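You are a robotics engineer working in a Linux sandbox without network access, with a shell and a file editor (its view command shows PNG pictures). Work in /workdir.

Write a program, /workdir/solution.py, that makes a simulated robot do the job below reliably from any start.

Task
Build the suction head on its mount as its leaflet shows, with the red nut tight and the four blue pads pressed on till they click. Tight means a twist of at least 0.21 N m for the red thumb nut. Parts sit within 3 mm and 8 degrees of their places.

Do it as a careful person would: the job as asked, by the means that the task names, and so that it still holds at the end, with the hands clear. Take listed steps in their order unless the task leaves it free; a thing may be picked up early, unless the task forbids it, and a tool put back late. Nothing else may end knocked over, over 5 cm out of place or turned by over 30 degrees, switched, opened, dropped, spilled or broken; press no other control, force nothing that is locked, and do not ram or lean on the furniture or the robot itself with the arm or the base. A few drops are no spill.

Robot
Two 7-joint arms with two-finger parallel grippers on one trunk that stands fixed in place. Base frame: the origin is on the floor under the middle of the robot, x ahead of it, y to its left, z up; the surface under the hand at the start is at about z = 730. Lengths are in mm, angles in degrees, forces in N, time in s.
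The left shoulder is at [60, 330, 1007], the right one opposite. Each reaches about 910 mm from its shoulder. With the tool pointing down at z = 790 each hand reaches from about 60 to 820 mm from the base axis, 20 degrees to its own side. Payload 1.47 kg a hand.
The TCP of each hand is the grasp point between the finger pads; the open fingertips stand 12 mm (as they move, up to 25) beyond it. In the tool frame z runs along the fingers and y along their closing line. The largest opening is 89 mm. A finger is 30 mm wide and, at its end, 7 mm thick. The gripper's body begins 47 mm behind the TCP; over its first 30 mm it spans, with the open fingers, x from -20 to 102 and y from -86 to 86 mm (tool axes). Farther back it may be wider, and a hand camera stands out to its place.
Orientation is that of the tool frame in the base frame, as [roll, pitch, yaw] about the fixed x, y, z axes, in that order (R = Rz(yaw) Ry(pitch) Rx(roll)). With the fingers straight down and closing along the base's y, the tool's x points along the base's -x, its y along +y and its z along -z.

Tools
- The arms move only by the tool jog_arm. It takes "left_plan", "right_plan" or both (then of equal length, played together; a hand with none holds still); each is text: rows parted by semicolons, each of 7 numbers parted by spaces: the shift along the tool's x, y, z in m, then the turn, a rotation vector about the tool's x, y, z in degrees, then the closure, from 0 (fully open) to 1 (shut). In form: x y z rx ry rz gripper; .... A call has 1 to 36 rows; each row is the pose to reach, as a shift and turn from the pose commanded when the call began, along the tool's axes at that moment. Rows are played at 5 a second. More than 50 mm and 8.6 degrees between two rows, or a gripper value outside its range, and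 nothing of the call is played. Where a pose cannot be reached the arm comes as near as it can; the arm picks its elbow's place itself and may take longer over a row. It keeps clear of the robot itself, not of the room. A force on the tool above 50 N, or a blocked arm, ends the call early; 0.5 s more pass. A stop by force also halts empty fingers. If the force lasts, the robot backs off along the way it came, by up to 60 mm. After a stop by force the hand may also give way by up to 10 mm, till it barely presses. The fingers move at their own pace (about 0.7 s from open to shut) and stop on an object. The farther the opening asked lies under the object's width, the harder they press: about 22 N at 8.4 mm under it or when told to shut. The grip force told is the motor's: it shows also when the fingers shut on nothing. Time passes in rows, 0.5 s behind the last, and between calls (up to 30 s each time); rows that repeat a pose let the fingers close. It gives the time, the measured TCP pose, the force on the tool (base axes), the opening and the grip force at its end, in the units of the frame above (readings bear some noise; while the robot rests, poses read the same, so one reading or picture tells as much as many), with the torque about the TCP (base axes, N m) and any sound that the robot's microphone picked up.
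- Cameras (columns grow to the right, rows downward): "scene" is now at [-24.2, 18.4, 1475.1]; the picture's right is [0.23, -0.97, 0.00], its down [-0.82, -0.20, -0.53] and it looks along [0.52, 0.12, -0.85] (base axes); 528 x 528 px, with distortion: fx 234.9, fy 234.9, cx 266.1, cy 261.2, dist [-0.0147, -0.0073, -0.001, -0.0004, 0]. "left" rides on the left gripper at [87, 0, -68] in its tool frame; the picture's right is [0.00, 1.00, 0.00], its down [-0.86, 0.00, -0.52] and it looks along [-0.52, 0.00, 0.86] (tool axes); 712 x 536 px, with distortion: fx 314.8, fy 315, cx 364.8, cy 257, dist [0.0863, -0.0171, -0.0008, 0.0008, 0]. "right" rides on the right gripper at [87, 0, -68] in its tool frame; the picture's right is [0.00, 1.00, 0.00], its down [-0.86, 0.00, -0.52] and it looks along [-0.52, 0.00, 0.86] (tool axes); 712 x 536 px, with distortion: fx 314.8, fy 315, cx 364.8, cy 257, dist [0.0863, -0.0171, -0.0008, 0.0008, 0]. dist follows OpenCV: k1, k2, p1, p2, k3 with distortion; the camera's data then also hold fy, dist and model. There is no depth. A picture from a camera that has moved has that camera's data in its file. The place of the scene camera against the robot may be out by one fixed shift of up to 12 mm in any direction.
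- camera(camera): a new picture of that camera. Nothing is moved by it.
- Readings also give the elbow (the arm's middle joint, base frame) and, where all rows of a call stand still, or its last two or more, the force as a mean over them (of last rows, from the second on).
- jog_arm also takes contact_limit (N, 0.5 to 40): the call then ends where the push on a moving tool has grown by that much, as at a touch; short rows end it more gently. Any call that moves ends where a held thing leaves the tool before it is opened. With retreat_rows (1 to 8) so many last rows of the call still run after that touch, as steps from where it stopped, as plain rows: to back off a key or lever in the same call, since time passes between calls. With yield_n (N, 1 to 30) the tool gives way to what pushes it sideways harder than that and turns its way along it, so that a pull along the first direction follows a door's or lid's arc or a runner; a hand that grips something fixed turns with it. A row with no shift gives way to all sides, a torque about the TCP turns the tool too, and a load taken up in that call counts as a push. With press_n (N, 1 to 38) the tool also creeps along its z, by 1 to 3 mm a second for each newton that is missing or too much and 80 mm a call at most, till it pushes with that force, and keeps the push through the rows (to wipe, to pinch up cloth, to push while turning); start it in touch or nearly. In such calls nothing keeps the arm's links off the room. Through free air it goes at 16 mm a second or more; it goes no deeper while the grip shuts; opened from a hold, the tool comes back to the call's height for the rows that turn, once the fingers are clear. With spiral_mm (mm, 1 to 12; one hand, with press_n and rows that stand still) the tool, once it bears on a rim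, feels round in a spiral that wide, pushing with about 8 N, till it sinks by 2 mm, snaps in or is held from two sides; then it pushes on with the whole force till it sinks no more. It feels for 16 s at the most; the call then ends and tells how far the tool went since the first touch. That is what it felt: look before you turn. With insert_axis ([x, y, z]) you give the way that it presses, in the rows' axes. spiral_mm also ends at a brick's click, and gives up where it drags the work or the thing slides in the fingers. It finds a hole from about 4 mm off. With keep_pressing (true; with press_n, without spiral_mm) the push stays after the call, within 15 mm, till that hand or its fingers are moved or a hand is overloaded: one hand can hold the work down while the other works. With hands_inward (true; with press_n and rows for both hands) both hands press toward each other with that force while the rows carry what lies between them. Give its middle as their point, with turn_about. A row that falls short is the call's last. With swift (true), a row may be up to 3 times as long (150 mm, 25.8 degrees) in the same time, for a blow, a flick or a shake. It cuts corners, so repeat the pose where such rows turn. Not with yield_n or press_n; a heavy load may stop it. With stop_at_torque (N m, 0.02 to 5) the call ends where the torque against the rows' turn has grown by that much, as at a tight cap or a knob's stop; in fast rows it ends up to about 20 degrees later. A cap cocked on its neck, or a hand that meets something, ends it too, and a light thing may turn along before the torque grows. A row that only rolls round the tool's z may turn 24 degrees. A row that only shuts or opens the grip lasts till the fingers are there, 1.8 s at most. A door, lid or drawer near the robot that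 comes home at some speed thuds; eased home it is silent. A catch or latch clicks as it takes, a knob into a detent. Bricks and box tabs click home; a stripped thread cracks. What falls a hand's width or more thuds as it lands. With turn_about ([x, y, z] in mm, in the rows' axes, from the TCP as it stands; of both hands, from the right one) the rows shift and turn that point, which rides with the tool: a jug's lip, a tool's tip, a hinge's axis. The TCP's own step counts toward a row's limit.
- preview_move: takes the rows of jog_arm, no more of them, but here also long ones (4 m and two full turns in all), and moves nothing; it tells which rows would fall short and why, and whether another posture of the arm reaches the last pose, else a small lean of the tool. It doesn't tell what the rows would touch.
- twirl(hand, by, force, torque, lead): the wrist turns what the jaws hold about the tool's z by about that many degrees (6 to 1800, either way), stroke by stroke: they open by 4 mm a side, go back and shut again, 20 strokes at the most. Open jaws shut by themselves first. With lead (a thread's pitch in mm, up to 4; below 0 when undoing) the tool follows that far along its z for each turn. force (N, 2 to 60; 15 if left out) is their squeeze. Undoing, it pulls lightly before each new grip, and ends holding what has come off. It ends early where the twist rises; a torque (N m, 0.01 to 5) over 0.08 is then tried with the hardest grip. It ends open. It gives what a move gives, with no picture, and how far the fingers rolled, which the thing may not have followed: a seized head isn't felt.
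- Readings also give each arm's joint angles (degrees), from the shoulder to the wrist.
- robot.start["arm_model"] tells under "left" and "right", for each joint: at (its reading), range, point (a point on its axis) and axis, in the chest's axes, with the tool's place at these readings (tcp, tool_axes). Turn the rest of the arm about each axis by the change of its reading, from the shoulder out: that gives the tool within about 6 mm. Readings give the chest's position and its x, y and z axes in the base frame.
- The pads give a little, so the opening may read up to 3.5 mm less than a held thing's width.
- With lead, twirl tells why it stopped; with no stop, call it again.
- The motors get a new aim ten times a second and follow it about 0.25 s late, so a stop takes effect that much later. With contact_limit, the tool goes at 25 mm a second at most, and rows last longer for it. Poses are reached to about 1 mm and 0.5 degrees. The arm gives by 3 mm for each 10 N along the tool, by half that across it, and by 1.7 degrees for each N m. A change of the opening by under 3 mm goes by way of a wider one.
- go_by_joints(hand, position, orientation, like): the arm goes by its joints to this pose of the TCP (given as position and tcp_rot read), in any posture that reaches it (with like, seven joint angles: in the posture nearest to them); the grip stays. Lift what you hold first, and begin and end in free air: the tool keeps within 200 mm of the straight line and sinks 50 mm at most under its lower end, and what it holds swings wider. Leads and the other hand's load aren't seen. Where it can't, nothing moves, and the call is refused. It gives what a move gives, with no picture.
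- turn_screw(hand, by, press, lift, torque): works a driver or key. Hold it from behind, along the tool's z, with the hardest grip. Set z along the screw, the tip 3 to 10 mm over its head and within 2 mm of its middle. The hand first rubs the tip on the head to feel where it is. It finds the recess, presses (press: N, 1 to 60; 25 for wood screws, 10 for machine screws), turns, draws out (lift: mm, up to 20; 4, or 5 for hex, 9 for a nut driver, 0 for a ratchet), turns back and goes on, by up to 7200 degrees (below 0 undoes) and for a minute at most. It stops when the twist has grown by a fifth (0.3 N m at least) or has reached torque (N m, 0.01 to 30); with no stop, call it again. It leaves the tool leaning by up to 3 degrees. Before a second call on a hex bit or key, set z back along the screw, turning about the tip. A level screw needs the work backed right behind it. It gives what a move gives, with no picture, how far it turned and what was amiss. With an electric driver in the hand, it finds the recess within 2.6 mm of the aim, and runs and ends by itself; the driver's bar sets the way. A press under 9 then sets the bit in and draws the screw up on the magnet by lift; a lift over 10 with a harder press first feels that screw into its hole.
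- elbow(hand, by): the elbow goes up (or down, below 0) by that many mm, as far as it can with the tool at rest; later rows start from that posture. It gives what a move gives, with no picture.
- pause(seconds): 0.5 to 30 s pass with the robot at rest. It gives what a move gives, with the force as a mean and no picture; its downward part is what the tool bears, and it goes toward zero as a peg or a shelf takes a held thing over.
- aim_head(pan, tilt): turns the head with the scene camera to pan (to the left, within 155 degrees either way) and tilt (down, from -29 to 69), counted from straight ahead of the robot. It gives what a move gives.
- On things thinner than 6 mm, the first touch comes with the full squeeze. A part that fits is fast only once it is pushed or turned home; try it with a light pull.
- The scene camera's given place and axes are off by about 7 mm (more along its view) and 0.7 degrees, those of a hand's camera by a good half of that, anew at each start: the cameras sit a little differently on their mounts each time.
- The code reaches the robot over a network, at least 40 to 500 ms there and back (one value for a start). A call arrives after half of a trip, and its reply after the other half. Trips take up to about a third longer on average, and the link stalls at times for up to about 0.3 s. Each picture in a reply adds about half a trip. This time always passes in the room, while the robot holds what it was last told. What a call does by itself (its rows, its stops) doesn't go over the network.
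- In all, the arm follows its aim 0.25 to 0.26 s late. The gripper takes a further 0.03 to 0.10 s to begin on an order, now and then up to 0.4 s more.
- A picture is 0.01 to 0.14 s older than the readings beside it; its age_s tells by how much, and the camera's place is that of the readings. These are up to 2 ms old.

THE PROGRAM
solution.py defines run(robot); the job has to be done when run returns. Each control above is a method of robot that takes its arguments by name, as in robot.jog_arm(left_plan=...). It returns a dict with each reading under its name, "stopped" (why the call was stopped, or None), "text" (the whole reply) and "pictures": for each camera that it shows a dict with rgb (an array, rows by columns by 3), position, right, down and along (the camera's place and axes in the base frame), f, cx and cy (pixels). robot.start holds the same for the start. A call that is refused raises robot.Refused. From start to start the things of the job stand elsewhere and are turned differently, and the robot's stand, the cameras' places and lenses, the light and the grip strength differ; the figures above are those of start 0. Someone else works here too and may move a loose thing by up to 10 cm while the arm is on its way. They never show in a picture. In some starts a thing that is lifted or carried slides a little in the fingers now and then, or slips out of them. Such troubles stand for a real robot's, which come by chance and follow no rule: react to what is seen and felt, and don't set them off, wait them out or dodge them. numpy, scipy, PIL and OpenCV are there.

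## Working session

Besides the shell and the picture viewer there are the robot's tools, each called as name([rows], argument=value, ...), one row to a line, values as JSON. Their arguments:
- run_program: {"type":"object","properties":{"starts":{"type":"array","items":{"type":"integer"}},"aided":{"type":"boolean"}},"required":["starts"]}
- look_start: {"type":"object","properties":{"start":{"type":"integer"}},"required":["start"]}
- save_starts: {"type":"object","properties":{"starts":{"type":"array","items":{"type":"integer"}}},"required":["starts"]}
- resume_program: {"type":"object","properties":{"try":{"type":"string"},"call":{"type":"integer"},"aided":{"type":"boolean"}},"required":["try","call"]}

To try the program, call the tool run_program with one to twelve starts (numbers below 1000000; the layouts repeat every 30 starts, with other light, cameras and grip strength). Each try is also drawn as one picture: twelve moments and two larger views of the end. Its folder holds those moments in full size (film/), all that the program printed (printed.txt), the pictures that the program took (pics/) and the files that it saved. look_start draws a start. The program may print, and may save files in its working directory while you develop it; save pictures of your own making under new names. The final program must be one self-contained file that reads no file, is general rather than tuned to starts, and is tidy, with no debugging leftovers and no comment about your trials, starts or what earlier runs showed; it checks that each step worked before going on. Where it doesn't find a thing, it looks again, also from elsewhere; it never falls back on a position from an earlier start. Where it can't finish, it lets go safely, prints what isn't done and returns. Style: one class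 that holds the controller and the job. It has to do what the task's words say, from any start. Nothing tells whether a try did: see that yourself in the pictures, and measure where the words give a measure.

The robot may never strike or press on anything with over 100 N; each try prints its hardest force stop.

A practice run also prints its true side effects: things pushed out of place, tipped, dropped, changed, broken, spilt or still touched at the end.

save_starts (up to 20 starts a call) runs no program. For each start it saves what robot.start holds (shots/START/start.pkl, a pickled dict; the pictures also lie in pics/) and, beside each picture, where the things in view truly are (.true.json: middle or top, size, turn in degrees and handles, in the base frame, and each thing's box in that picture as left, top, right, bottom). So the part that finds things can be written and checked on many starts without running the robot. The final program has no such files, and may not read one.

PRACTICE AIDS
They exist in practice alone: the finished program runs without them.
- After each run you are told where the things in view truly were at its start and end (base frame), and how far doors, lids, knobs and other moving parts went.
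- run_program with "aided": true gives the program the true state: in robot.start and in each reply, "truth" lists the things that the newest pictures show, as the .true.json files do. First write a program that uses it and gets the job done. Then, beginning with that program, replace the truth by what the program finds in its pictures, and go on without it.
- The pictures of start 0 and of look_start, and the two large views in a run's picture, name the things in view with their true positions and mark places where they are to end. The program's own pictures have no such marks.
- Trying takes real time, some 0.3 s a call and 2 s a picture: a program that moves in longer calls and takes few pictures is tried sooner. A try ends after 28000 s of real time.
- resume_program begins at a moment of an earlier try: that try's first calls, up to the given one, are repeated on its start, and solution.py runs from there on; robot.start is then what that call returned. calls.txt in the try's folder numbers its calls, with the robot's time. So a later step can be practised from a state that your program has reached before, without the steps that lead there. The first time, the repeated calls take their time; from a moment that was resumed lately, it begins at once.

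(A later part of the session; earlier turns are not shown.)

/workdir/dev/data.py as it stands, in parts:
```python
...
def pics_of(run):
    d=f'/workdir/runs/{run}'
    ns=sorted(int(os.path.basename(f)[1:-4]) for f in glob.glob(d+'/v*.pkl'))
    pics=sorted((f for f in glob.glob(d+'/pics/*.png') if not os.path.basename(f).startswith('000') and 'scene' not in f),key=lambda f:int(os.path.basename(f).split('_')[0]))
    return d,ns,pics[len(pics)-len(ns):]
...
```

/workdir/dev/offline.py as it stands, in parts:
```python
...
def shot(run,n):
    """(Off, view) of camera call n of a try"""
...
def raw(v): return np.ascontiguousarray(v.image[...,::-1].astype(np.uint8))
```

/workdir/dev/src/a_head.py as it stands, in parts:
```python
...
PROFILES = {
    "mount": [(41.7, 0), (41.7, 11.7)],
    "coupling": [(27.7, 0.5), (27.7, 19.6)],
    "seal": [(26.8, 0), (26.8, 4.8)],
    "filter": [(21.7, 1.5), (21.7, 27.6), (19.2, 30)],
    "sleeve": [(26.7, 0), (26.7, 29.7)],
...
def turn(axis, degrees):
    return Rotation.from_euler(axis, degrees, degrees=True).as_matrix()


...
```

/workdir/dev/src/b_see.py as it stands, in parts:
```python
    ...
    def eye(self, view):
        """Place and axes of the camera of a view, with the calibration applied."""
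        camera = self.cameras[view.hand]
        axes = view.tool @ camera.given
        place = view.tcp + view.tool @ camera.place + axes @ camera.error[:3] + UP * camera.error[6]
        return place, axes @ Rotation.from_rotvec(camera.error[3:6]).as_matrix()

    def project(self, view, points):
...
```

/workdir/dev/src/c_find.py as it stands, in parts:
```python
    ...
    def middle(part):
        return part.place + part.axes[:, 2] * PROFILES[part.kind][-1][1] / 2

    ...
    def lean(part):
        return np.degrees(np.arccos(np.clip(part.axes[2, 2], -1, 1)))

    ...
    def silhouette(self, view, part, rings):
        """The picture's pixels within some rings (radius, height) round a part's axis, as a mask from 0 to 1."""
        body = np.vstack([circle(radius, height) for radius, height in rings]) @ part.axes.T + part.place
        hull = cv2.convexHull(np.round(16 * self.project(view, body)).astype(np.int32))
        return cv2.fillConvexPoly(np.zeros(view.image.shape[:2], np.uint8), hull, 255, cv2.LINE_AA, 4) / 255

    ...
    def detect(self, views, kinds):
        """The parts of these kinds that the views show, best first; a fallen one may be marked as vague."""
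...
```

```bash
cd /workdir; g(){ grep -v '^[0-9]' runs/$1/log.txt | grep -v '^   seen\|^CALIB\|^SURVEY\|^INSERT' | cut -c1-190; }; g 026_start271 | grep -v '^    .*lean 0.0 s\(0.9\|1.0\)' | awk '/dropped cross/{f=1} /dropped nut/{exit} f'; echo ===;  g 026_start267 | grep -v '^    .*lean 0.0 s\(0.9\|1.0\)' | awk '/dropped cross/{f=1} /no pad/{exit} f'; echo ===;  g 026_start282 | grep -v '^    .*lean 0.0 s\(0.9\|1.0\)' | awk '/dropped nut/{f=1} /dropped pad/{exit} f'
```

```text
## t427 step5 Setback: TEST dropped cross at [  9. -28. 158.]
    cross [594.04 -85.14 730.01] yaw 51.3 lean 0.0 s0.88 [([596.0, -88.0, 741.0], -129.0, 180)]
STEP 5 cross t 436.3
CONFIRM False cross [594.04 -85.14 730.01] yaw 51.3 lean 0.0 s0.88 -> cross [594.04 -85.14 730.01] yaw 51.3 lean 0.0 s0.88 [([596.0, -88.0, 741.0], -129.0, 180)] 5
    cross [593.95 -85.47 730.01] yaw 51.3 lean 0.0 s0.87 [([596.0, -88.0, 741.0], -129.0, 180)]
## t497 step5 Setback: the fingers did not close on the cross
    cross [590.98 -83.01 730.01] yaw 51.5 lean 0.0 s0.87 [([593.0, -86.0, 741.0], -129.0, 180)]
STEP 5 cross t 512.3
CONFIRM False cross [590.98 -83.01 730.01] yaw 51.5 lean 0.0 s0.87 -> cross [590.98 -83.01 730.01] yaw 51.5 lean 0.0 s0.87 [([593.0, -86.0, 741.0], -129.0, 180)] 5
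    cross [591.2  -83.53 730.01] yaw 51.5 lean 0.0 s0.87 [([593.0, -86.0, 741.0], -129.0, 180)]
HOLD cross [-4.09 -0.   29.1 ] -> [-2.6   0.19 19.69] tilt 15.8 score 0.96 mid [497.27  30.41 873.54] [([497.0, 31.0, 869.0], -90.0, 180)]
INSPECT -0.3 cross [495.11  28.25 801.42] yaw 90.2 lean 0.0 s1.00 want [495.15  27.88 801.7 ] [([495.0, 28.0, 803.0], -90.0, 180)]
STEP 6 nut t 589.2
CONFIRM True nut [295.35 -25.54 730.  ] yaw 0.0 lean 0.0 s0.97 -> nut [295.44 -25.27 730.  ] yaw -0.0 lean 0.0 s0.97 [([295.0, -25.0, 737.0], 67.0, 0)] 5
===
## t567 step5 Setback: TEST dropped cross at [  52. -223.  159.]
STEP 5 cross t 576.9
CONFIRM True cross [ 644.69 -197.88  730.  ] yaw 85.6 lean 0.0 s1.00 -> cross [ 644.38 -197.75  729.98] yaw 85.5 lean 0.0 s1.00 [([645.0, -198.0, 741.0], 86.0, 0)] 6
## t607 step5 Setback: the fingers met something on the way to the cross
STEP 5 cross t 622.8
CONFIRM True cross [ 633.82 -110.13  730.  ] yaw 77.0 lean 0.0 s1.00 -> cross [ 634.25 -110.13  729.98] yaw 77.0 lean 0.0 s1.00 [([634.0, -110.0, 741.0], 77.0, 0)] 6
HOLD cross [ 0.15 -0.   22.87] -> [-0.57 -0.06 30.3 ] tilt 0.1 score 0.89 mid [596.32  27.8  866.7 ] [([597.0, 28.0, 872.0], 90.0, 0)]
INSPECT -0.4 cross [594.72  28.08 801.3 ] yaw 90.3 lean 0.0 s1.00 want [594.86  27.92 801.7 ] [([595.0, 28.0, 813.0], 90.0, 0)]
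STEP 6 nut t 674.4
CONFIRM True nut [606.31 247.66 730.  ] yaw 0.0 lean 0.0 s0.96 -> nut [606.27 247.69 730.  ] yaw -0.0 lean 0.0 s0.96 [([607.0, 248.0, 737.0], 127.0, 0)] 5
## t700 step6 Setback: TEST dropped nut at [  6. 143. 160.]
STEP 6 nut t 709.7
CONFIRM False nut [528.65  81.25 730.  ] yaw 0.0 lean 0.0 s0.94 -> nut [526.97  79.85 744.7 ] yaw -0.0 lean 180.0 s0.94 [([527.0, 80.0, 737.0], 164.0, 180)] 5
CONFIRM True nut [526.97  79.85 744.7 ] yaw -0.0 lean 180.0 s0.94 -> nut [527.2   80.24 744.7 ] yaw -0.0 lean 180.0 s0.94 [([527.0, 80.0, 737.0], 164.0, 180)] 5
HOLD nut [ 3.95 -0.   15.32] -> [ 4.98  0.11 12.31] tilt 154.3 score 0.76 mid [507.    98.67 869.66] [([509.0, 97.0, 868.0], 164.0, 180)]
SETDOWN nut [595.71 208.21 753.28] yaw -49.1 lean 94.0 s-1.00
CONFIRM False nut [595.71 208.21 753.28] yaw -49.1 lean 94.0 s-1.00 -> nut [595.71 208.21 753.28] yaw -49.1 lean 94.0 s-1.00 [([590.0, 194.0, 737.0], -150.0, 0)] 5
CONFIRM True nut [589.07 193.72 730.  ] yaw 0.0 lean 0.0 s0.85 -> nut [588.69 194.26 730.  ] yaw 0.0 lean 0.0 s0.85 [([590.0, 194.0, 737.0], -150.0, 0)] 5
HOLD nut [ 0.33 -0.   27.63] -> [-0.33  0.13 28.34] tilt -0.7 score 1.00 mid [595.39  27.23 869.34] [([597.0, 27.0, 870.0], -164.0, 1)]
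INSPECT -0.7 nut [595.05  28.49 812.9 ] yaw 90.0 lean 0.0 s0.96 want [594.86  27.92 813.6 ] [([595.0, 28.0, 821.0], 142.0, 0)]
STEP 7 pad t 981.0
CONFIRM True pad [533.19 -82.45 730.  ] yaw -0.0 lean 0.0 s0.99 -> pad [532.99 -82.05 730.  ] yaw 0.0 lean 0.0 s0.99 [([533.0, -82.0, 743.0], -137.0, 0)] 4
## t1006 step7 Setback: TEST dropped pad at [-75. -73. 160.]
    pad [749.98 -58.94 738.81] yaw -28.1 lean 91.7 s0.74 [([735.0, -60.0, 746.0], -88.0, 98)]
STEP 7 pad t 1015.6
CONFIRM True pad [ 536.35 -180.08  730.  ] yaw 0.0 lean 0.0 s0.98 -> pad [ 536.35 -179.75  730.  ] yaw 0.0 lean 0.0 s0.98 [([536.0, -180.0, 743.0], -151.0, 0)] 4
HOLD pad [-0.26 -0.   35.65] -> [-1.16 -0.14 35.25] tilt -0.4 score 0.87 mid [593.58  26.34 898.2 ] [([594.0, 27.0, 898.0], -106.0, 1)]
INSPECT -0.6 pad [596.81  82.18 813.  ] yaw 88.2 lean 0.0 s0.98 want [596.24  82.55 813.6 ] [([597.0, 82.0, 827.0], -123.0, 0)]
STEP 8 pad t 1062.3
CONFIRM True pad [376.27 -66.24 730.  ] yaw 0.0 lean 0.0 s1.00 -> pad [376.49 -66.36 730.  ] yaw 0.0 lean 0.0 s1.00 [([377.0, -66.0, 743.0], 151.0, 0)] 3
## t1083 step8 Setback: TEST dropped pad at [-163.  -71.  161.]
    pad [748.18 -63.13 746.63] yaw 29.8 lean 96.0 s0.73 [([735.0, -60.0, 746.0], -88.0, 98)]
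INSPECT None pad [540.6   30.25 821.6 ] yaw 88.2 lean 0.0 s0.00 want [540.6   30.25 813.6 ] [([597.0, 82.0, 827.0], -123.0, 0)]
STEP 8 pad t 1114.8
    pad [748.07 -61.53 747.47] yaw 25.0 lean 97.9 s0.72 [([735.0, -60.0, 746.0], -88.0, 98)]
    pad [748.38 -61.1  746.95] yaw -8.5 lean 96.6 s0.78 [([735.0, -60.0, 746.0], -88.0, 98)]
    pad [747.96 -61.92 747.74] yaw -7.6 lean 97.4 s0.72 [([735.0, -60.0, 746.0], -88.0, 98)]
CONFIRM True pad [ 509.56 -257.75  730.  ] yaw 0.0 lean 0.0 s0.98 -> pad [ 509.25 -257.78  730.  ] yaw 0.0 lean 0.0 s0.98 [([510.0, -258.0, 743.0], 167.0, 0)] 2
HOLD pad [ 0.   -0.   36.15] -> [ 0.24 -0.13 35.74] tilt -0.0 score 0.87 mid [594.9   30.19 896.81] [([595.0, 30.0, 897.0], -179.0, 1)]
INSPECT 0.4 pad [540.7   30.39 814.01] yaw 87.7 lean 0.1 s0.98 want [540.35  30.5  813.6 ] [([541.0, 31.0, 827.0], -180.0, 0)]
STEP 9 pad t 1203.9
    pad [748.5  -61.03 746.58] yaw 31.8 lean 96.6 s0.72 [([735.0, -60.0, 746.0], -88.0, 98)]
    pad [748.84 -61.03 746.61] yaw -9.8 lean 96.2 s0.78 [([735.0, -60.0, 746.0], -88.0, 98)]
    pad [750.82 -60.06 738.81] yaw -35.2 lean 91.7 s0.75 [([735.0, -60.0, 746.0], -88.0, 98)]
CONFIRM False pad [750.82 -60.06 738.81] yaw -35.2 lean 91.7 s0.75 -> pad [750.82 -60.06 738.81] yaw -35.2 lean 91.7 s0.75 [([735.0, -60.0, 746.0], -88.0, 98)] 0
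    pad [748.39 -61.48 747.32] yaw -2.7 lean 95.8 s0.74 [([735.0, -60.0, 746.0], -88.0, 98)]
    pad [748.37 -61.2  747.05] yaw -8.5 lean 96.5 s0.77 [([735.0, -60.0, 746.0], -88.0, 98)]
    pad [748.86 -61.06 744.74] yaw 31.9 lean 94.8 s0.75 [([735.0, -60.0, 746.0], -88.0, 98)]
HOLD pad [10.08 -0.   38.13] -> [10.08 -0.   38.13] tilt -38.3 score 0.14 mid [696.72 -80.08 875.94] [([700.0, -84.0, 878.0], -88.0, 95)]
SETDOWN pad [ 600.34 -147.62  730.  ] yaw 120.3 lean 0.0 s-1.00
CONFIRM False pad [ 600.34 -147.62  730.  ] yaw 120.3 lean 0.0 s-1.00 -> pad [ 590.22 -152.19  737.67] yaw 43.0 lean 71.4 s-1.00 [([600.0, -143.0, 743.0], 143.0, 71)] 1
CONFIRM True pad [ 590.22 -152.19  737.67] yaw 43.0 lean 71.4 s-1.00 -> pad [ 590.29 -152.16  737.97] yaw 47.2 lean 71.5 s-1.00 [([600.0, -143.0, 743.0], 143.0, 71)] 1
HOLD pad [-20.33  -0.    18.54] -> [-19.6    0.26  17.8 ] tilt 73.1 score 0.90 mid [ 598.89 -143.4   876.97] [([599.0, -143.0, 876.0], 143.0, 72)]
SETDOWN pad [ 599.9  -147.42  730.  ] yaw 31.1 lean 0.0 s-1.00
CONFIRM True pad [ 599.9  -147.42  730.  ] yaw 31.1 lean 0.0 s-1.00 -> pad [ 597.48 -149.04  730.  ] yaw 31.1 lean 0.0 s-1.00 [([598.0, -149.0, 743.0], 142.0, 0)] 1
HOLD pad [ 0.18 -0.   35.55] -> [ 0.14  0.3  35.5 ] tilt -0.4 score 0.89 mid [595.03  28.28 897.96] [([595.0, 29.0, 898.0], -177.0, 0)]
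INSPECT 0.1 pad [592.59 -25.61 813.65] yaw 87.9 lean 0.1 s0.97 want [592.36 -25.61 813.6 ] [([593.0, -25.0, 827.0], -177.0, 0)]
STEP 10 pad t 1427.3
===
## t597 step6 Setback: TEST dropped nut at [-19. -37. 161.]
STEP 6 nut t 606.6
CONFIRM False nut [415.68 -40.02 730.  ] yaw -0.0 lean 0.0 s0.99 -> nut [412.82 -38.32 744.7 ] yaw -0.0 lean 180.0 s0.99 [([413.0, -38.0, 737.0], 70.0, 180)] 5
CONFIRM False nut [412.82 -38.32 744.7 ] yaw -0.0 lean 180.0 s0.99 -> nut [410.76 -38.6  729.99] yaw 0.0 lean 0.0 s0.99 [([413.0, -38.0, 737.0], 70.0, 180)] 5
CONFIRM True nut [410.76 -38.6  729.99] yaw 0.0 lean 0.0 s0.99 -> nut [411.15 -37.47 729.99] yaw 0.0 lean 0.0 s0.99 [([413.0, -38.0, 737.0], 70.0, 180)] 5
HOLD nut [-2.75 -0.   28.63] -> [ 1.87  0.01 14.92] tilt -164.1 score 0.98 mid [498.73 -19.97 870.93] [([498.0, -20.0, 871.0], 70.0, 180)]
## t685 step6 Setback: the nut cannot be put on as it is held
HOLD nut [ 1.87  0.01 14.92] -> [ 1.64  0.   15.18] tilt -164.1 score 0.98 mid [498.61 -20.06 870.61] [([498.0, -20.0, 871.0], 70.0, 180)]
SETDOWN nut [480.4  150.53 751.18] yaw 100.0 lean 134.3 s-1.00
    nut [487.53 145.81 744.7 ] yaw -0.0 lean 180.0 s0.99 [([487.0, 146.0, 737.0], 180.0, 180)]
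STEP 6 nut t 717.4
CONFIRM False nut [487.53 145.81 744.7 ] yaw -0.0 lean 180.0 s0.99 -> nut [488.34 147.64 729.99] yaw -0.0 lean 0.0 s0.99 [([487.0, 146.0, 737.0], 180.0, 180)] 5
CONFIRM True nut [488.34 147.64 729.99] yaw -0.0 lean 0.0 s0.99 -> nut [489.   146.11 729.99] yaw 0.0 lean 0.0 s0.99 [([487.0, 146.0, 737.0], 180.0, 180)] 5
HOLD nut [-0.29 -0.   27.46] -> [-2.73 -0.02 13.18] tilt 178.4 score 0.99 mid [493.41 -23.42 868.1 ] [([494.0, -24.0, 869.0], 164.0, 179)]
## t755 step6 Setback: the nut cannot be put on as it is held
HOLD nut [-2.73 -0.02 13.18] -> [-3.07 -0.06 13.52] tilt 178.4 score 0.99 mid [493.15 -23.19 867.76] [([494.0, -24.0, 869.0], 164.0, 179)]
SETDOWN nut [ 434.52 -162.26  748.8 ] yaw -7.7 lean 118.0 s-1.00
    nut [ 444.33 -171.58  744.7 ] yaw 0.0 lean 180.0 s0.98 [([444.0, -172.0, 737.0], 153.0, 180)]
STEP 6 nut t 781.9
CONFIRM True nut [ 444.33 -171.58  744.7 ] yaw 0.0 lean 180.0 s0.98 -> nut [ 443.99 -172.05  744.7 ] yaw -0.0 lean 180.0 s0.98 [([444.0, -172.0, 737.0], 153.0, 180)] 5
HOLD nut [ 4.71 -0.   15.28] -> [ 4.92  0.12 13.  ] tilt 153.2 score 0.67 mid [ 451.3  -197.91  867.59] [([451.0, -197.0, 866.0], 152.0, 180)]
SETDOWN nut [ 510.47 -291.47  753.42] yaw 134.3 lean 93.2 s-1.00
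CONFIRM False nut [ 510.47 -291.47  753.42] yaw 134.3 lean 93.2 s-1.00 -> nut [ 510.47 -291.47  753.42] yaw 134.3 lean 93.2 s-1.00 [([493.0, -299.0, 737.0], -15.0, 0)] 5
CONFIRM True nut [ 492.71 -299.24  730.  ] yaw 0.0 lean 0.0 s0.96 -> nut [ 492.59 -299.06  730.  ] yaw 0.0 lean 0.0 s0.96 [([493.0, -299.0, 737.0], -15.0, 0)] 5
HOLD nut [-1.21 -0.   28.46] -> [-1.52 -0.09 29.13] tilt -0.6 score 0.99 mid [493.42 -20.8  868.48] [([494.0, -21.0, 869.0], 14.0, 1)]
INSPECT 0.2 nut [494.96 -22.05 813.79] yaw 90.0 lean 0.0 s1.00 want [494.97 -21.72 813.6 ] [([495.0, -22.0, 821.0], -39.0, 0)]
STEP 7 pad t 1038.9
CONFIRM True pad [ 509.73 -158.18  730.  ] yaw -0.0 lean 0.0 s1.00 -> pad [ 509.44 -158.39  730.  ] yaw -0.0 lean 0.0 s1.00 [([510.0, -158.0, 743.0], -111.0, 0)] 4
```

```bash
cd /workdir; cat > /tmp/v8.py <<'E'
exec(open('/workdir/dev/data.py').read().split("if __name__")[0])
import multiprocessing as mp
def ev(o,view,nut):
    (_, collar), (_, top) = PROFILES["nut"]
    turned = Record(place=nut.place + nut.axes[:, 2] * (collar + top), axes=nut.axes @ turn("x", 180))
    masks = []
    for part in (nut, turned):
        near_end = top * ((o.eye(view)[0] - part.place) @ part.axes[:, 2] > 0)
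        body = np.maximum(o.silhouette(view, part, PROFILES["nut"]), o.silhouette(view, part, [(8, 0), (8, collar)]))
        masks.append(body - o.silhouette(view, part, [(4, near_end)]))
    red, change = view.image @ [1, -0.5, -0.5], masks[1] - masks[0]
    red = np.clip(red / np.average(red, weights=masks[0] + 1e-9), 0, 1)
    return np.sum(change * (red - 0.5)),np.abs(change).sum()
def one(a):
    run,n=a; o,v=shot(run,n); o.decoys=[]
    T=[t for t in v.truth if t['name']=='red thumb nut']
    if not T or T[0]['centre'][2]>740 or 20<T[0]['tilt']<160 or o.mount is None or not o.cameras[v.hand].error.any(): return
    o.parts=[]; o.turn_over=lambda *a:False
    F=[f for f in o.detect([v],['nut']) if o.lean(f)<5 and np.linalg.norm(f.place[:2]-T[0]['centre'][:2])<10]
    if not F: return
    f=F[0]; s=o.eye(v)[0]-f.place; 
    px=o.project(v,o.middle(f)[None])[0]; r=15.4*315/np.linalg.norm(s)*1.7
    im=cv2.resize(cv2.getRectSubPix(raw(v),(int(2*r),int(2*r)),tuple(px)),(110,110),interpolation=cv2.INTER_CUBIC)
    return (T[0]['tilt']>90,round(np.degrees(np.arccos(s[2]/np.linalg.norm(s)))),round(np.linalg.norm(s)),*np.round(ev(o,v,f),1),round(f.score,2),run,n,im)
A=[(r,n) for r in ('026_start282','026_start267','026_start264','026_start258','026_start276','026_start289','026_start271','025_start240') for n in pics_of(r)[1]]
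with mp.Pool(2) as P: R=[r for r in P.map(one,A,8) if r]
pickle.dump(R,open('/tmp/nutev.pkl','wb'))
inv=sorted([r for r in R if r[0]],key=lambda r:r[1]); up=sorted([r for r in R if not r[0]],key=lambda r:-r[3]/(r[4]+20))
for r in inv+up[:10]: print(*r[:-1])
print(len(up))
ims=[r[-1] for r in inv[:26]+up[:13]]; ims+=[ims[0]*0]*(-len(ims)%13)
cv2.imwrite('/tmp/a.png',np.vstack([np.hstack(ims[i:i+13]) for i in range(0,len(ims),13)]))
E
timeout 570 python3 /tmp/v8.py; cat runs/02[2-6]*/log.txt | grep -c "INSERT pad True.*clicked True";  grep "INSERT pad True.*clicked False" runs/02[2-6]*/log.txt | cut -c1-100
```

```text
True 4 375 -0.4 5.4 0.9 026_start264 302
True 5 370 -0.2 7.3 0.97 026_start282 220
True 8 376 -0.8 9.1 0.99 026_start282 327
True 10 376 0.5 15.9 0.83 026_start282 358
True 11 377 -1.0 13.1 0.96 026_start282 361
True 11 386 1.9 16.0 0.76 026_start271 300
True 13 391 -2.3 16.1 0.83 026_start276 313
True 14 383 -0.2 20.2 0.92 026_start267 321
True 15 385 0.6 29.0 0.96 026_start282 324
True 15 390 0.2 25.8 0.83 026_start276 310
True 16 386 -0.6 19.2 0.76 026_start282 223
True 16 258 3.1 42.1 0.94 026_start282 265
True 18 379 0.0 21.3 0.86 025_start240 306
True 19 242 1.8 57.4 0.68 026_start282 254
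True 19 241 4.1 57.7 0.93 026_start282 296
True 19 243 6.9 58.3 0.78 026_start282 367
True 19 398 2.7 39.9 0.93 026_start264 299
True 19 407 0.3 21.0 0.96 026_start264 305
True 19 399 1.2 20.2 0.95 026_start271 303
True 20 245 3.6 58.2 0.94 026_start282 302
True 20 241 6.9 60.5 0.92 026_start267 331
True 20 251 4.5 57.4 0.94 026_start264 309
True 20 240 4.4 59.8 0.87 026_start258 281
True 20 234 5.1 63.2 0.94 025_start240 316
True 21 395 1.2 34.8 0.93 026_start282 287
True 21 244 3.4 62.2 0.89 026_start282 334
True 21 244 4.1 59.8 0.91 026_start267 328
True 21 396 1.7 30.2 0.91 026_start258 270
True 21 238 5.6 63.3 0.84 026_start258 279
True 21 249 5.4 58.6 0.89 026_start276 316
True 21 248 5.7 59.5 0.86 026_start276 318
True 21 251 7.0 57.9 0.97 026_start271 309
True 21 250 6.6 58.3 0.98 026_start271 311
True 22 245 3.2 62.5 0.93 026_start282 299
True 22 245 3.5 62.5 0.95 026_start282 336
True 22 409 0.9 25.5 0.94 026_start267 324
True 24 414 -0.1 27.5 0.96 026_start282 330
True 25 410 1.4 29.7 0.92 026_start282 290
True 25 409 2.4 54.7 0.94 026_start267 318
True 26 255 1.0 64.7 0.66 026_start282 256
True 28 428 1.8 31.9 0.95 026_start282 364
True 29 427 1.7 53.9 0.92 026_start282 286
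True 29 421 1.8 48.0 0.98 026_start258 269
True 30 422 1.0 34.1 0.95 026_start258 273
True 33 440 0.5 43.4 0.83 026_start282 289
True 33 457 2.3 36.0 0.99 026_start271 306
True 35 442 0.9 36.0 0.99 025_start240 309
True 36 463 2.1 42.5 0.99 026_start282 293
True 36 449 0.8 42.8 0.99 026_start258 272
True 37 462 5.8 74.5 0.97 026_start271 299
True 39 475 2.6 56.4 0.99 026_start271 302
True 40 490 2.1 49.8 0.71 026_start258 276
True 41 491 6.4 72.8 0.99 026_start282 328
True 42 502 10.6 107.1 0.97 026_start282 325
True 44 518 1.6 70.4 0.9 026_start282 222
True 44 510 5.3 75.0 0.98 026_start282 360
True 44 495 6.3 72.9 0.98 025_start240 307
True 46 542 8.2 77.3 0.99 026_start264 306
True 47 337 2.5 68.5 0.81 026_start282 252
True 47 552 3.6 68.8 0.78 026_start282 363
False 40 306 26.0 73.2 0.86 026_start264 126
False 65 412 -1.6 126.4 0.96 026_start276 65
False 61 467 -1.0 61.4 0.97 026_start289 127
False 61 467 -1.1 62.1 0.9 026_start289 187
False 61 466 -1.3 65.2 1.0 026_start289 205
False 33 440 -0.9 33.5 0.96 026_start289 161
False 62 485 -1.5 64.3 1.0 026_start289 168
False 13 387 -0.7 16.3 0.76 026_start267 52
False 61 467 -1.6 61.8 0.88 026_start289 144
False 61 467 -1.7 62.2 0.93 026_start289 137
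208
98
runs/026_start271/log.txt:INSERT pad True calls 4 rel [-0.08  0.68 -0.42] clicked False
runs/026_start271/log.txt:INSERT pad True calls 3 rel [ 1.16  1.02 -0.22] clicked False
runs/026_start271/log.txt:INSERT pad True calls 6 rel [ 0.32 -0.62 -0.15] clicked False
runs/026_start271/log.txt:INSERT pad True calls 3 rel [ 0.01 -1.07 -0.06] clicked False
```

View /tmp/a.png

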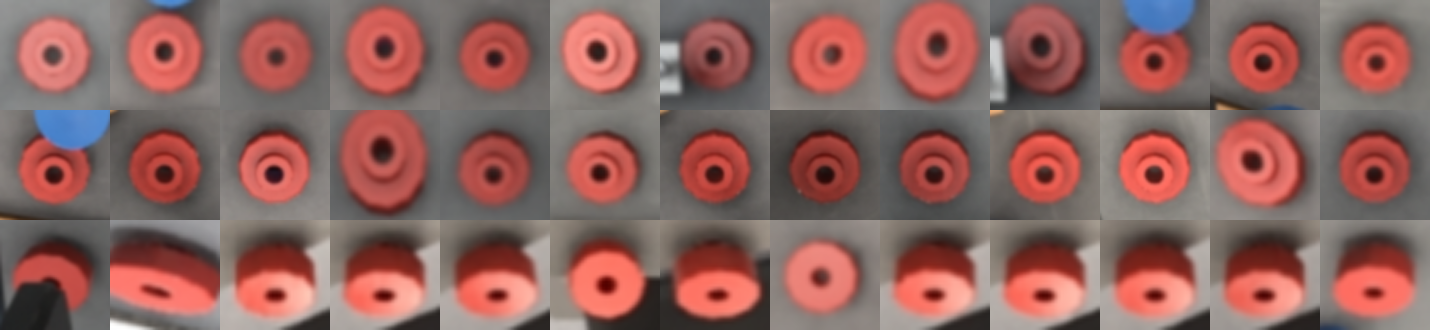

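```bash
cd /workdir; ls; ls dev dev/src; wc -l dev/src/*; cat /tmp/sub.py; cat dev/mk.py
```

```text
dev
pics
runs
shots
solution.py
start0
dev:
ba.py
base.py
data.pkl
data.py
dbg.py
drop.py
ev.py
evd.py
evs.py
feas.py
kin.py
layouts.py
mk.py
mont.py
near.py
offline.py
rect.py
run.py
rundbg.py
src

dev/src:
a_head.py
a_init.py
b_see.py
c_find.py
d_move.py
e_job.py
f_build.py
   90 dev/src/a_head.py
   27 dev/src/a_init.py
  201 dev/src/b_see.py
  240 dev/src/c_find.py
  292 dev/src/d_move.py
  297 dev/src/e_job.py
  188 dev/src/f_build.py
 1335 total
def sub(f,a,b,n=1):
    s=open(f).read(); assert s.count(a)>=1,(f,a); open(f,'w').write(s.replace(a,b) if n==0 else s.replace(a,b,n))
def meth(f,name,new):
    s=open(f).read(); i=s.index(f'    def {name}(')
    if s[:i].endswith('    @staticmethod\n'): i-=len('    @staticmethod\n')
    import re
    m=re.search(r'\n\n(?=    (def |@|# ---))',s[i+20:]); j=i+20+m.end() if m else len(s)
    open(f,'w').write(s[:i]+new.rstrip('\n')+('\n\n' if new else '')+s[j:])
P='/workdir/dev/src/'
H=P+'a_head.py'; I=P+'a_init.py'; B=P+'b_see.py'; C=P+'c_find.py'; D=P+'d_move.py'; J=P+'e_job.py'; F=P+'f_build.py'
import glob,sys
src=''.join(open(f).read() for f in sorted(glob.glob('/workdir/dev/src/*.py')))
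for f in sys.argv[1:]: src+='\n\n'+open(f).read()
open('/workdir/solution.py','w').write(src); compile(src,'solution.py','exec'); print(len(src.split('\n')),'lines')
```

```bash
cd /workdir; cat dev/src/a_head.py dev/src/a_init.py dev/src/b_see.py
```

```text
"""Builds the suction head on its mount.

Order of the leaflet: coupling, seal, filter, sleeve, seal, cross, red nut, four pads.
Everything is found with the hand cameras, by fitting the parts' outlines to the pictures.
Lengths are in mm, angles in degrees, places in the base frame.
"""
from types import SimpleNamespace as Record

import cv2
import numpy as np
from scipy.spatial.transform import Rotation

HANDS = ("left", "right")
SHOULDERS = {"left": np.array([60.0, 330.0, 1007.0]), "right": np.array([60.0, -330.0, 1007.0])}
UP = np.array([0.0, 0.0, 1.0])
TABLE = 730.0
SHELF = TABLE + 83.4        # the top of the seated cross

# Outer profiles (radius, height over the underside) of the round bodies.
PROFILES = {
    "mount": [(41.7, 0), (41.7, 11.7)],
    "coupling": [(27.7, 0.5), (27.7, 19.6)],
    "seal": [(26.8, 0), (26.8, 4.8)],
    "filter": [(21.7, 1.5), (21.7, 27.6), (19.2, 30)],
    "sleeve": [(26.7, 0), (26.7, 29.7)],
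    "cross": [(27.8, 0), (27.8, 11.7)],
    "nut": [(15.4, 4.5), (15.4, 14.7)],
    "pad": [(9.2, 0), (9.2, 11), (13.9, 15), (9, 19), (14.9, 27)],
}
POST = [(7.6, 26.0), (7.6, 59.5), (4.0, 86.0)]     # the post on the coupling
# Hue, hue tolerance and least saturation of the coloured parts; then hue and least saturation in glare.
TINTS = {"seal": (20, 8, 0.53, 52, 0.38), "sleeve": (151, 22, 0.32, 165, 0.14), "nut": (2, 10, 0.3, 8, 0.26),
         "pad": (215, 14, 0.46, 185, 0.22), "wood": (33, 10, 0.24, 53, 0.15)}
# The others are all but colourless: their range of brightness, against that of the whole picture.
GREYS = {"mount": (0.8, 9.0), "coupling": (0.0, 1.35), "filter": (0.95, 9.0), "cross": (0.8, 9.0)}
# Heights at which an upright part may rest: on the table, on a board, on its pedestal.
RESTS = {"pad": np.array([0.0, 8.0]), "seal": np.array([0.0, 8.0, 15.8])}
LYING = {"pad": 75.0, "coupling": 107.0}     # how far these lean when they lie on their sides
NIPPLES = 54.0 * np.array([[1, 0, 0], [0, 1, 0], [-1, 0, 0], [0, -1, 0]])
# Width across the fingers, height of the held spot, and how far the fingertips pass that spot.
GRIPS = {"coupling": (9.6, 66.5, 5.0), "seal": (53.8, 2.5, 4.5), "filter": (43.3, 21.0, 9.0),
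         "sleeve": (52.8, 21.0, 9.0), "cross": (60.8, 6.0, 3.8), "nut": (31.2, 9.5, 5.5), "pad": (29.0, 27.0, 16.0)}
# The leaflet's steps: part, height of its underside when seated, and how far it slides down a close fit.
STEPS = [("coupling", 12.0, 9.0), ("seal", 31.8, 51.0), ("filter", 36.7, 46.0), ("sleeve", 36.7, 31.0),
         ("seal", 66.7, 16.0), ("cross", 71.7, 27.0), ("nut", 83.6, 7.0), *[("pad", 83.6, 10.0)] * 4]
ORDER = [kind for kind, _, _ in STEPS]
KEYED = ("coupling", "cross")   # these sit on a square
REVERSIBLE = ("seal", "filter", "sleeve")   # these are alike at both ends
THREAD = 8.0                # how far above its seat the nut takes the thread
PITCH = 1.25
TRAVEL = TABLE + 160.0      # height of the TCP on its ways
TILTS = (-30.0, 60.0)       # how far the tool can lean close over the table
ENTRY = 50.0                # length of the last way to a part, along the fingers
SHADOW = 110.0              # a part this near to the mount may be hidden under the cross
LEAFLET = 420.0             # width of the leaflet
STATION = 440.0             # how far to each side of the mount the next leaflets begin
PATIENCE = 12               # setbacks after which the job is given up


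def turn(axis, degrees):
    return Rotation.from_euler(axis, degrees, degrees=True).as_matrix()


def wrap(angle, period=360.0):
    return (angle + period / 2) % period - period / 2


def heading(vector):
    return np.degrees(np.arctan2(vector[1], vector[0]))


def circle(radius, height, count=24, shift=0.0):
    angles = (np.arange(count) + shift) * 2 * np.pi / count
    return np.c_[radius * np.cos(angles), radius * np.sin(angles), np.full(count, height)]


def tool_axes(yaw, tilt):
    """Tool frame with its camera side toward yaw and its fingers leaning that way by tilt."""
    return turn("z", yaw) @ turn("y", -tilt) @ np.diag([1.0, -1.0, -1.0])


def fingertip(width):
    """How far the fingertips stand beyond the TCP at an opening."""
    return np.sqrt(55.0 ** 2 - (width / 2 - 9.0) ** 2) - 30.0


class Setback(Exception):
    """A step did not go as it should."""


class Builder:
    """Sees, moves and builds."""

    def __init__(self, robot):
        self.robot = robot
        self.state = robot.start
        self.shapes = self.make_shapes()
        self.cameras = {}
        for hand in HANDS:
            picture = robot.start["pictures"][hand]
            tool = Rotation.from_euler("xyz", self.state[hand + "_tcp_rot"], degrees=True).as_matrix()
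            self.cameras[hand] = Record(given=tool.T @ np.array([picture["right"], picture["down"], picture["along"]]).T,
                                        place=tool.T @ (np.array(picture["position"]) - self.state[hand + "_position"]),
                                        error=np.zeros(7))
        self.aims = {hand: self.pose(hand) for hand in HANDS}
        self.openings = {hand: 89.0 for hand in HANDS}
        self.mount = self.leaflet = self.held = self.area = self.retreat = None
        self.mounts = {}            # the mount as each hand measures it
        self.parts = []             # loose parts
        self.decoys = []            # other things that look like fallen parts
        self.built = []             # seated parts
        self.overview = []          # the last pictures of the whole bench
        self.boards = np.zeros((0, 3))
        self.blocked = []           # poses that an arm did not get to
        self.placed = False         # whether the part of the present step has been put on
        self.clicked = False        # whether it has been heard to snap in

    # ------------------------------------------------------------------ shapes

    @staticmethod
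    def lathe(profile, creases=False, count=48):
        """Edge samples of a round body: point, tangent, both faces' normals, crease flag."""
        def ring(radial, height, shift=0.0):
            return circle(radial, height, count, shift)
        corners = np.array([(0, profile[0][1]), *profile, (0, profile[-1][1])], float)
        steps = np.diff(corners, axis=0)
        lengths = np.linalg.norm(steps, axis=1)
        steps /= lengths[:, None]
        rows = []
        for i, (radius, height) in enumerate(profile):
            (r0, z0), (r1, z1) = steps[i], steps[i + 1]
            crease = np.full(count, creases and i == len(profile) - 1)
            rows.append(np.c_[ring(radius, height), ring(1, 0, count / 4), ring(z0, -r0), ring(z1, -r1), crease])
            for along in np.arange(2.0, lengths[i + 1] - 1, 2.5) if i + 1 < len(profile) else ():
                rows.append(np.c_[ring(radius + along * r1, height + along * z1), ring(r1, z1),
                                  ring(z1, -r1, -0.5), ring(z1, -r1, 0.5), np.zeros(count)])
        return np.vstack(rows)

    @staticmethod
    def lugs(yaws, inner, outer, half, height):
        """Edge samples round the tops of straight arms that stand out from a hub."""
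        side = np.arange(inner + 2, outer - 1, 3.0)
        rows = [[x, s * half, height, 1, 0, 0, 0, s, 0, 0, 0, 1, 1] for x in side for s in (-1, 1)]
        rows += [[outer, y, height, 0, 1, 0, 1, 0, 0, 0, 0, 1, 1] for y in np.linspace(2 - half, half - 2, 7)]
        rows = np.array(rows, float)
        return np.vstack([np.c_[(rows[:, :12].reshape(-1, 3) @ turn("z", yaw).T).reshape(-1, 12), rows[:, 12]]
                          for yaw in yaws])

    def make_shapes(self):
        shapes = {kind: self.lathe(profile, kind == "coupling") for kind, profile in PROFILES.items()}
        shapes["low seal"] = self.lathe(PROFILES["seal"], True)[-48:]       # near the bench its side is lost in the shadow
        shapes["lying coupling"] = np.vstack([self.lathe(PROFILES["coupling"]), self.lathe(POST[:2])[48:-48]])
        disc, hub = (self.lathe(PROFILES[kind], True, 72) for kind in ("mount", "cross"))
        shapes["mount"] = np.vstack([disc[disc[:, 12] > 0], self.lugs((0, 180), 42, 61.9, 11.8, 4.3)])
        hub = hub[(hub[:, 12] > 0) & (np.abs(hub[:, :2]).min(axis=1) > 13)]
        shapes["cross"] = np.vstack([hub, self.lugs((0, 90, 180, 270), 26, 66.8, 10.8, 11.5)])
        return shapes

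    # ------------------------------------------------------------------ pictures

    def make_view(self, hand, picture, readings):
        """A picture with the pose of the tool that took it."""
        given = np.array([picture["right"], picture["down"], picture["along"]]).T
        image = cv2.GaussianBlur(np.asarray(picture["rgb"], np.float32), (0, 0), 0.7)
        hsv = cv2.cvtColor(image / 255, cv2.COLOR_RGB2HSV)
        return Record(hand=hand, image=image, hsv=hsv, level=np.median(hsv[..., 2]),
                      tcp=np.array(readings[hand + "_position"], float),
                      tool=Rotation.from_matrix(given @ self.cameras[hand].given.T).as_matrix(),
                      width=readings[hand + "_grip_width"], dist=np.array(picture["dist"], float),
                      lens=np.array([[picture["f"], 0, picture["cx"]], [0, picture["fy"], picture["cy"]], [0, 0, 1]]))

    def eye(self, view):
        """Place and axes of the camera of a view, with the calibration applied."""
        camera = self.cameras[view.hand]
        axes = view.tool @ camera.given
        place = view.tcp + view.tool @ camera.place + axes @ camera.error[:3] + UP * camera.error[6]
        return place, axes @ Rotation.from_rotvec(camera.error[3:6]).as_matrix()

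    def project(self, view, points):
        place, axes = self.eye(view)
        local = (points - place) @ axes
        x, y = np.clip(local[:, :2] / np.maximum(local[:, 2:], 1.0), -1.6, 1.6).T
        k1, k2, p1, p2, k3 = view.dist
        r2 = x * x + y * y
        gain = 1 + r2 * (k1 + r2 * (k2 + r2 * k3))
        bent = np.c_[x * gain + 2 * p1 * x * y + p2 * (r2 + 2 * x * x), y * gain + 2 * p2 * x * y + p1 * (r2 + 2 * y * y)]
        return bent * np.diag(view.lens)[:2] + view.lens[:2, 2]

    def on_plane(self, view, pixel, height):
        """Where the ray through a pixel meets a level plane."""
        place, axes = self.eye(view)
        ray = axes @ np.r_[cv2.undistortPoints(np.array([[pixel]], float), view.lens, view.dist).ravel(), 1]
        return place + ray * (height - place[2]) / min(ray[2], -0.1)

    def visible(self, view, points, margin=6):
        """Which points lie in the picture and are not hidden by the gripper."""
        pixels = self.project(view, points)
        seen = np.all((pixels > margin) & (pixels < np.array(view.image.shape[1::-1]) - margin), axis=1)
        tcp = view.tcp + UP * self.cameras[view.hand].error[6]
        start, ends = (self.eye(view)[0] - tcp) @ view.tool, (points - tcp) @ view.tool
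        for x in (17.0, 0.0, -17.0):
            share = (start[0] - x) / np.maximum(start[0] - ends[:, 0], 1e-6)
            _, y, z = (start + (ends - start) * share[:, None]).T
            back, beside = fingertip(view.width) + 1.5 - z, np.abs(y) - view.width / 2
            finger = (back > 0) & (beside > -0.5) & (beside < 11 + 0.5 * back)
            seen &= ~((share < 1) & (finger | (z < -38)))
        return seen

    def colours_at(self, view, points):
        """The colours that the view shows at some points; not a number where they are hidden."""
        pixels = self.project(view, points)[None].astype(np.float32)
        return np.where(self.visible(view, points)[:, None], cv2.remap(view.image, pixels, None, cv2.INTER_LINEAR)[0], np.nan)

    @staticmethod
    def tinted(kind, hsv, strictness=1.0):
        hue, tolerance, saturation, pale_hue, pale_saturation = TINTS[kind]
        glare = np.clip(wrap(hsv[..., 0] - hue) / (pale_hue - hue), 0, 1) * (hsv[..., 2] > 0.96)
        return ((np.abs(wrap(hsv[..., 0] - hue - glare * (pale_hue - hue))) < tolerance) & (hsv[..., 2] > 0.06)
                & (hsv[..., 1] > strictness * (saturation + glare * (pale_saturation - saturation))))

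    def from_above(self, view, centre, half, scale=1.5):
        """The picture redrawn as a map of the level plane through centre: colours, validity, places."""
        ticks = np.arange(-half, half + 0.1, scale)
        places = centre + np.dstack([*np.meshgrid(ticks, ticks, indexing="ij"), np.zeros((len(ticks),) * 2)])
        pixels = self.project(view, places.reshape(-1, 3)).reshape(len(ticks), -1, 2).astype(np.float32)
        valid = self.visible(view, places.reshape(-1, 3)).reshape(len(ticks), -1)
        return cv2.remap(view.image, pixels, None, cv2.INTER_LINEAR, borderMode=cv2.BORDER_REPLICATE), valid, places

    # ------------------------------------------------------------------ fitting outlines

    def outline(self, view, part):
        """The part's edge samples that the view should show: places, pixels, outward normals and lengths."""
        posture = "lying " if part.axes[2, 2] < 0.7 else "low " if part.place[2] < TABLE + 24 else ""
        shape = self.shapes.get(posture + part.kind, self.shapes[part.kind])
        points = shape[:, :3] @ part.axes.T + part.place
        tangents, first, second = (shape[:, i:i + 3] @ part.axes.T for i in (3, 6, 9))
        toward = self.eye(view)[0] - points
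        front, other = (first * toward).sum(axis=1) > 0, (second * toward).sum(axis=1) > 0
        keep = (front != other) | (front & other & (shape[:, 12] > 0))
        points, tangents, outward = points[keep], tangents[keep], (first + second)[keep]
        pixels = self.project(view, points)
        normals = (self.project(view, points + 0.2 * tangents) - pixels)[:, ::-1] * [1, -1]
        lengths = np.linalg.norm(normals, axis=1) + 1e-9
        normals *= (np.sign(((self.project(view, points + 0.2 * outward) - pixels) * normals).sum(axis=1)) / lengths)[:, None]
        keep = self.visible(view, points)
        share = keep.mean()
        x, y, z = ((points - view.tcp) @ view.tool).T
        keep &= (np.abs(x) > 25) | (np.abs(y) < view.width / 2 - 2.5) | (z > fingertip(view.width) + 6)
        if part.kind == "pad" or posture + part.kind == "lying coupling":       # these hide some of their own edges
            rings = [self.project(view, circle(r, z) @ part.axes.T + part.place) for r, z in PROFILES[part.kind]]
            for pair in zip(rings, rings[1:]):
                hull = cv2.convexHull(np.vstack(pair).astype(np.float32))
                keep &= np.array([cv2.pointPolygonTest(hull, tuple(p), False) < 0 for p in pixels + normals])
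        return points[keep], pixels[keep], normals[keep], lengths[keep] / lengths.max(), share

    def find_edges(self, view, kind, pixels, normals, reach):
        """Offsets along the normals to the likeliest edges, and which of them are real."""
        offsets = np.arange(-reach - 3, reach + 3.1, 0.5)
        lines = (pixels[:, None] + offsets[None, :, None] * normals[:, None]).astype(np.float32)
        colours = np.clip(cv2.remap(view.image, lines, None, cv2.INTER_CUBIC, borderMode=cv2.BORDER_REPLICATE), 0, 255)
        slope = np.linalg.norm(colours[:, 6:-4] - colours[:, 4:-6], axis=2)
        offsets = offsets[5:-5]
        if kind in TINTS:
            hsv = cv2.cvtColor(colours / 255, cv2.COLOR_RGB2HSV)
            inside, chroma = self.tinted(kind, hsv), self.tinted(kind, hsv, 0.4) * hsv[..., 1] * hsv[..., 2]
            fitting = (inside[:, :-10] | inside[:, 2:-8]) & ~inside[:, 10:]
            if kind == "seal":
                fitting |= chroma[:, 2:-8] > 1.3 * chroma[:, 10:] + 0.08
        elif kind == "filter":
            fitting = colours[:, :-10].min(axis=2) > colours[:, 10:].min(axis=2) + 10
        else:
            fitting = np.ones(slope.shape, bool)
        before, peak, after = slope[:, :-2], slope[:, 1:-1], slope[:, 2:]
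        merit = np.sqrt(peak) * np.exp(-0.5 * (offsets[1:-1] / reach) ** 2)
        merit *= (peak >= before) & (peak > after) & (peak > 5) & fitting[:, 1:-1]
        best = (np.arange(len(pixels)), merit.argmax(axis=1))
        fine = 0.25 * (before - after)[best] / np.minimum((before - 2 * peak + after)[best], -1e-6)
        return offsets[1:-1][best[1]] + fine, merit[best] > 0

    def fit(self, parts, views, spreads, reaches=(8, 6, 4, 3, 2, 2), frame=np.eye(3), calibrate=None):
        """Moves the parts' outlines onto the edges in the views, and with them one camera if asked.

        spreads tells how far each part may stray: three shifts and three turns along the axes of frame.
        Each part gets a score: the share of its outline that was found.
        """
        size = 6 * len(parts)
        stray = np.r_[np.ravel(np.array([*spreads, (4, 4, 4, 0.5, 0.5, 0.5)]) * np.repeat([1, np.pi / 180], 3)), 2.0]
        gone = np.r_[np.zeros(size), self.cameras[calibrate].error if calibrate else np.zeros(7)]
        for reach in reaches:
            normal, pull = np.diag(stray ** -2.0), -gone / stray ** 2
            for i, part in enumerate(parts):
                hits = total = part.shown = 0
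                for view in views:
                    points, pixels, normals, lengths, share = self.outline(view, part)
                    if share < 0.4 or len(points) < 12:
                        continue
                    errors, real = self.find_edges(view, part.kind, pixels, normals, reach)
                    hits, total = hits + np.sum(lengths * real * np.clip(1.8 - np.abs(errors), 0, 1)), total + lengths.sum()
                    part.shown = max(part.shown, share)
                    place, axes = self.eye(view)
                    local = (points - place) @ axes
                    sense = np.c_[normals, -(normals * local[:, :2]).sum(axis=1) / local[:, 2]] * view.lens[0, 0] / local[:, 2:]
                    rows = np.zeros((len(points), size + 7))
                    rows[:, 6 * i:6 * i + 6] = np.c_[sense @ axes.T @ frame, np.cross(points - part.place, sense @ axes.T) @ frame]
                    if calibrate:
                        rows[:, size:] = np.c_[-sense, -np.cross(local, sense), -sense @ axes[2]]
                    weights = lengths * real / (1 + (errors / max(0.4, reach / 5)) ** 2)
                    normal += rows.T @ (rows * weights[:, None])
                    pull += rows.T @ (weights * errors)
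                part.score = hits / max(total, 1)
            step = np.linalg.solve(normal, pull)
            gone += step
            for part, change in zip(parts, step[:size].reshape(-1, 6)):
                part.place = part.place + frame @ change[:3]
                part.axes = Rotation.from_rotvec(frame @ change[3:]).as_matrix() @ part.axes
            if calibrate:
                self.cameras[calibrate].error = gone[size:].copy()
```

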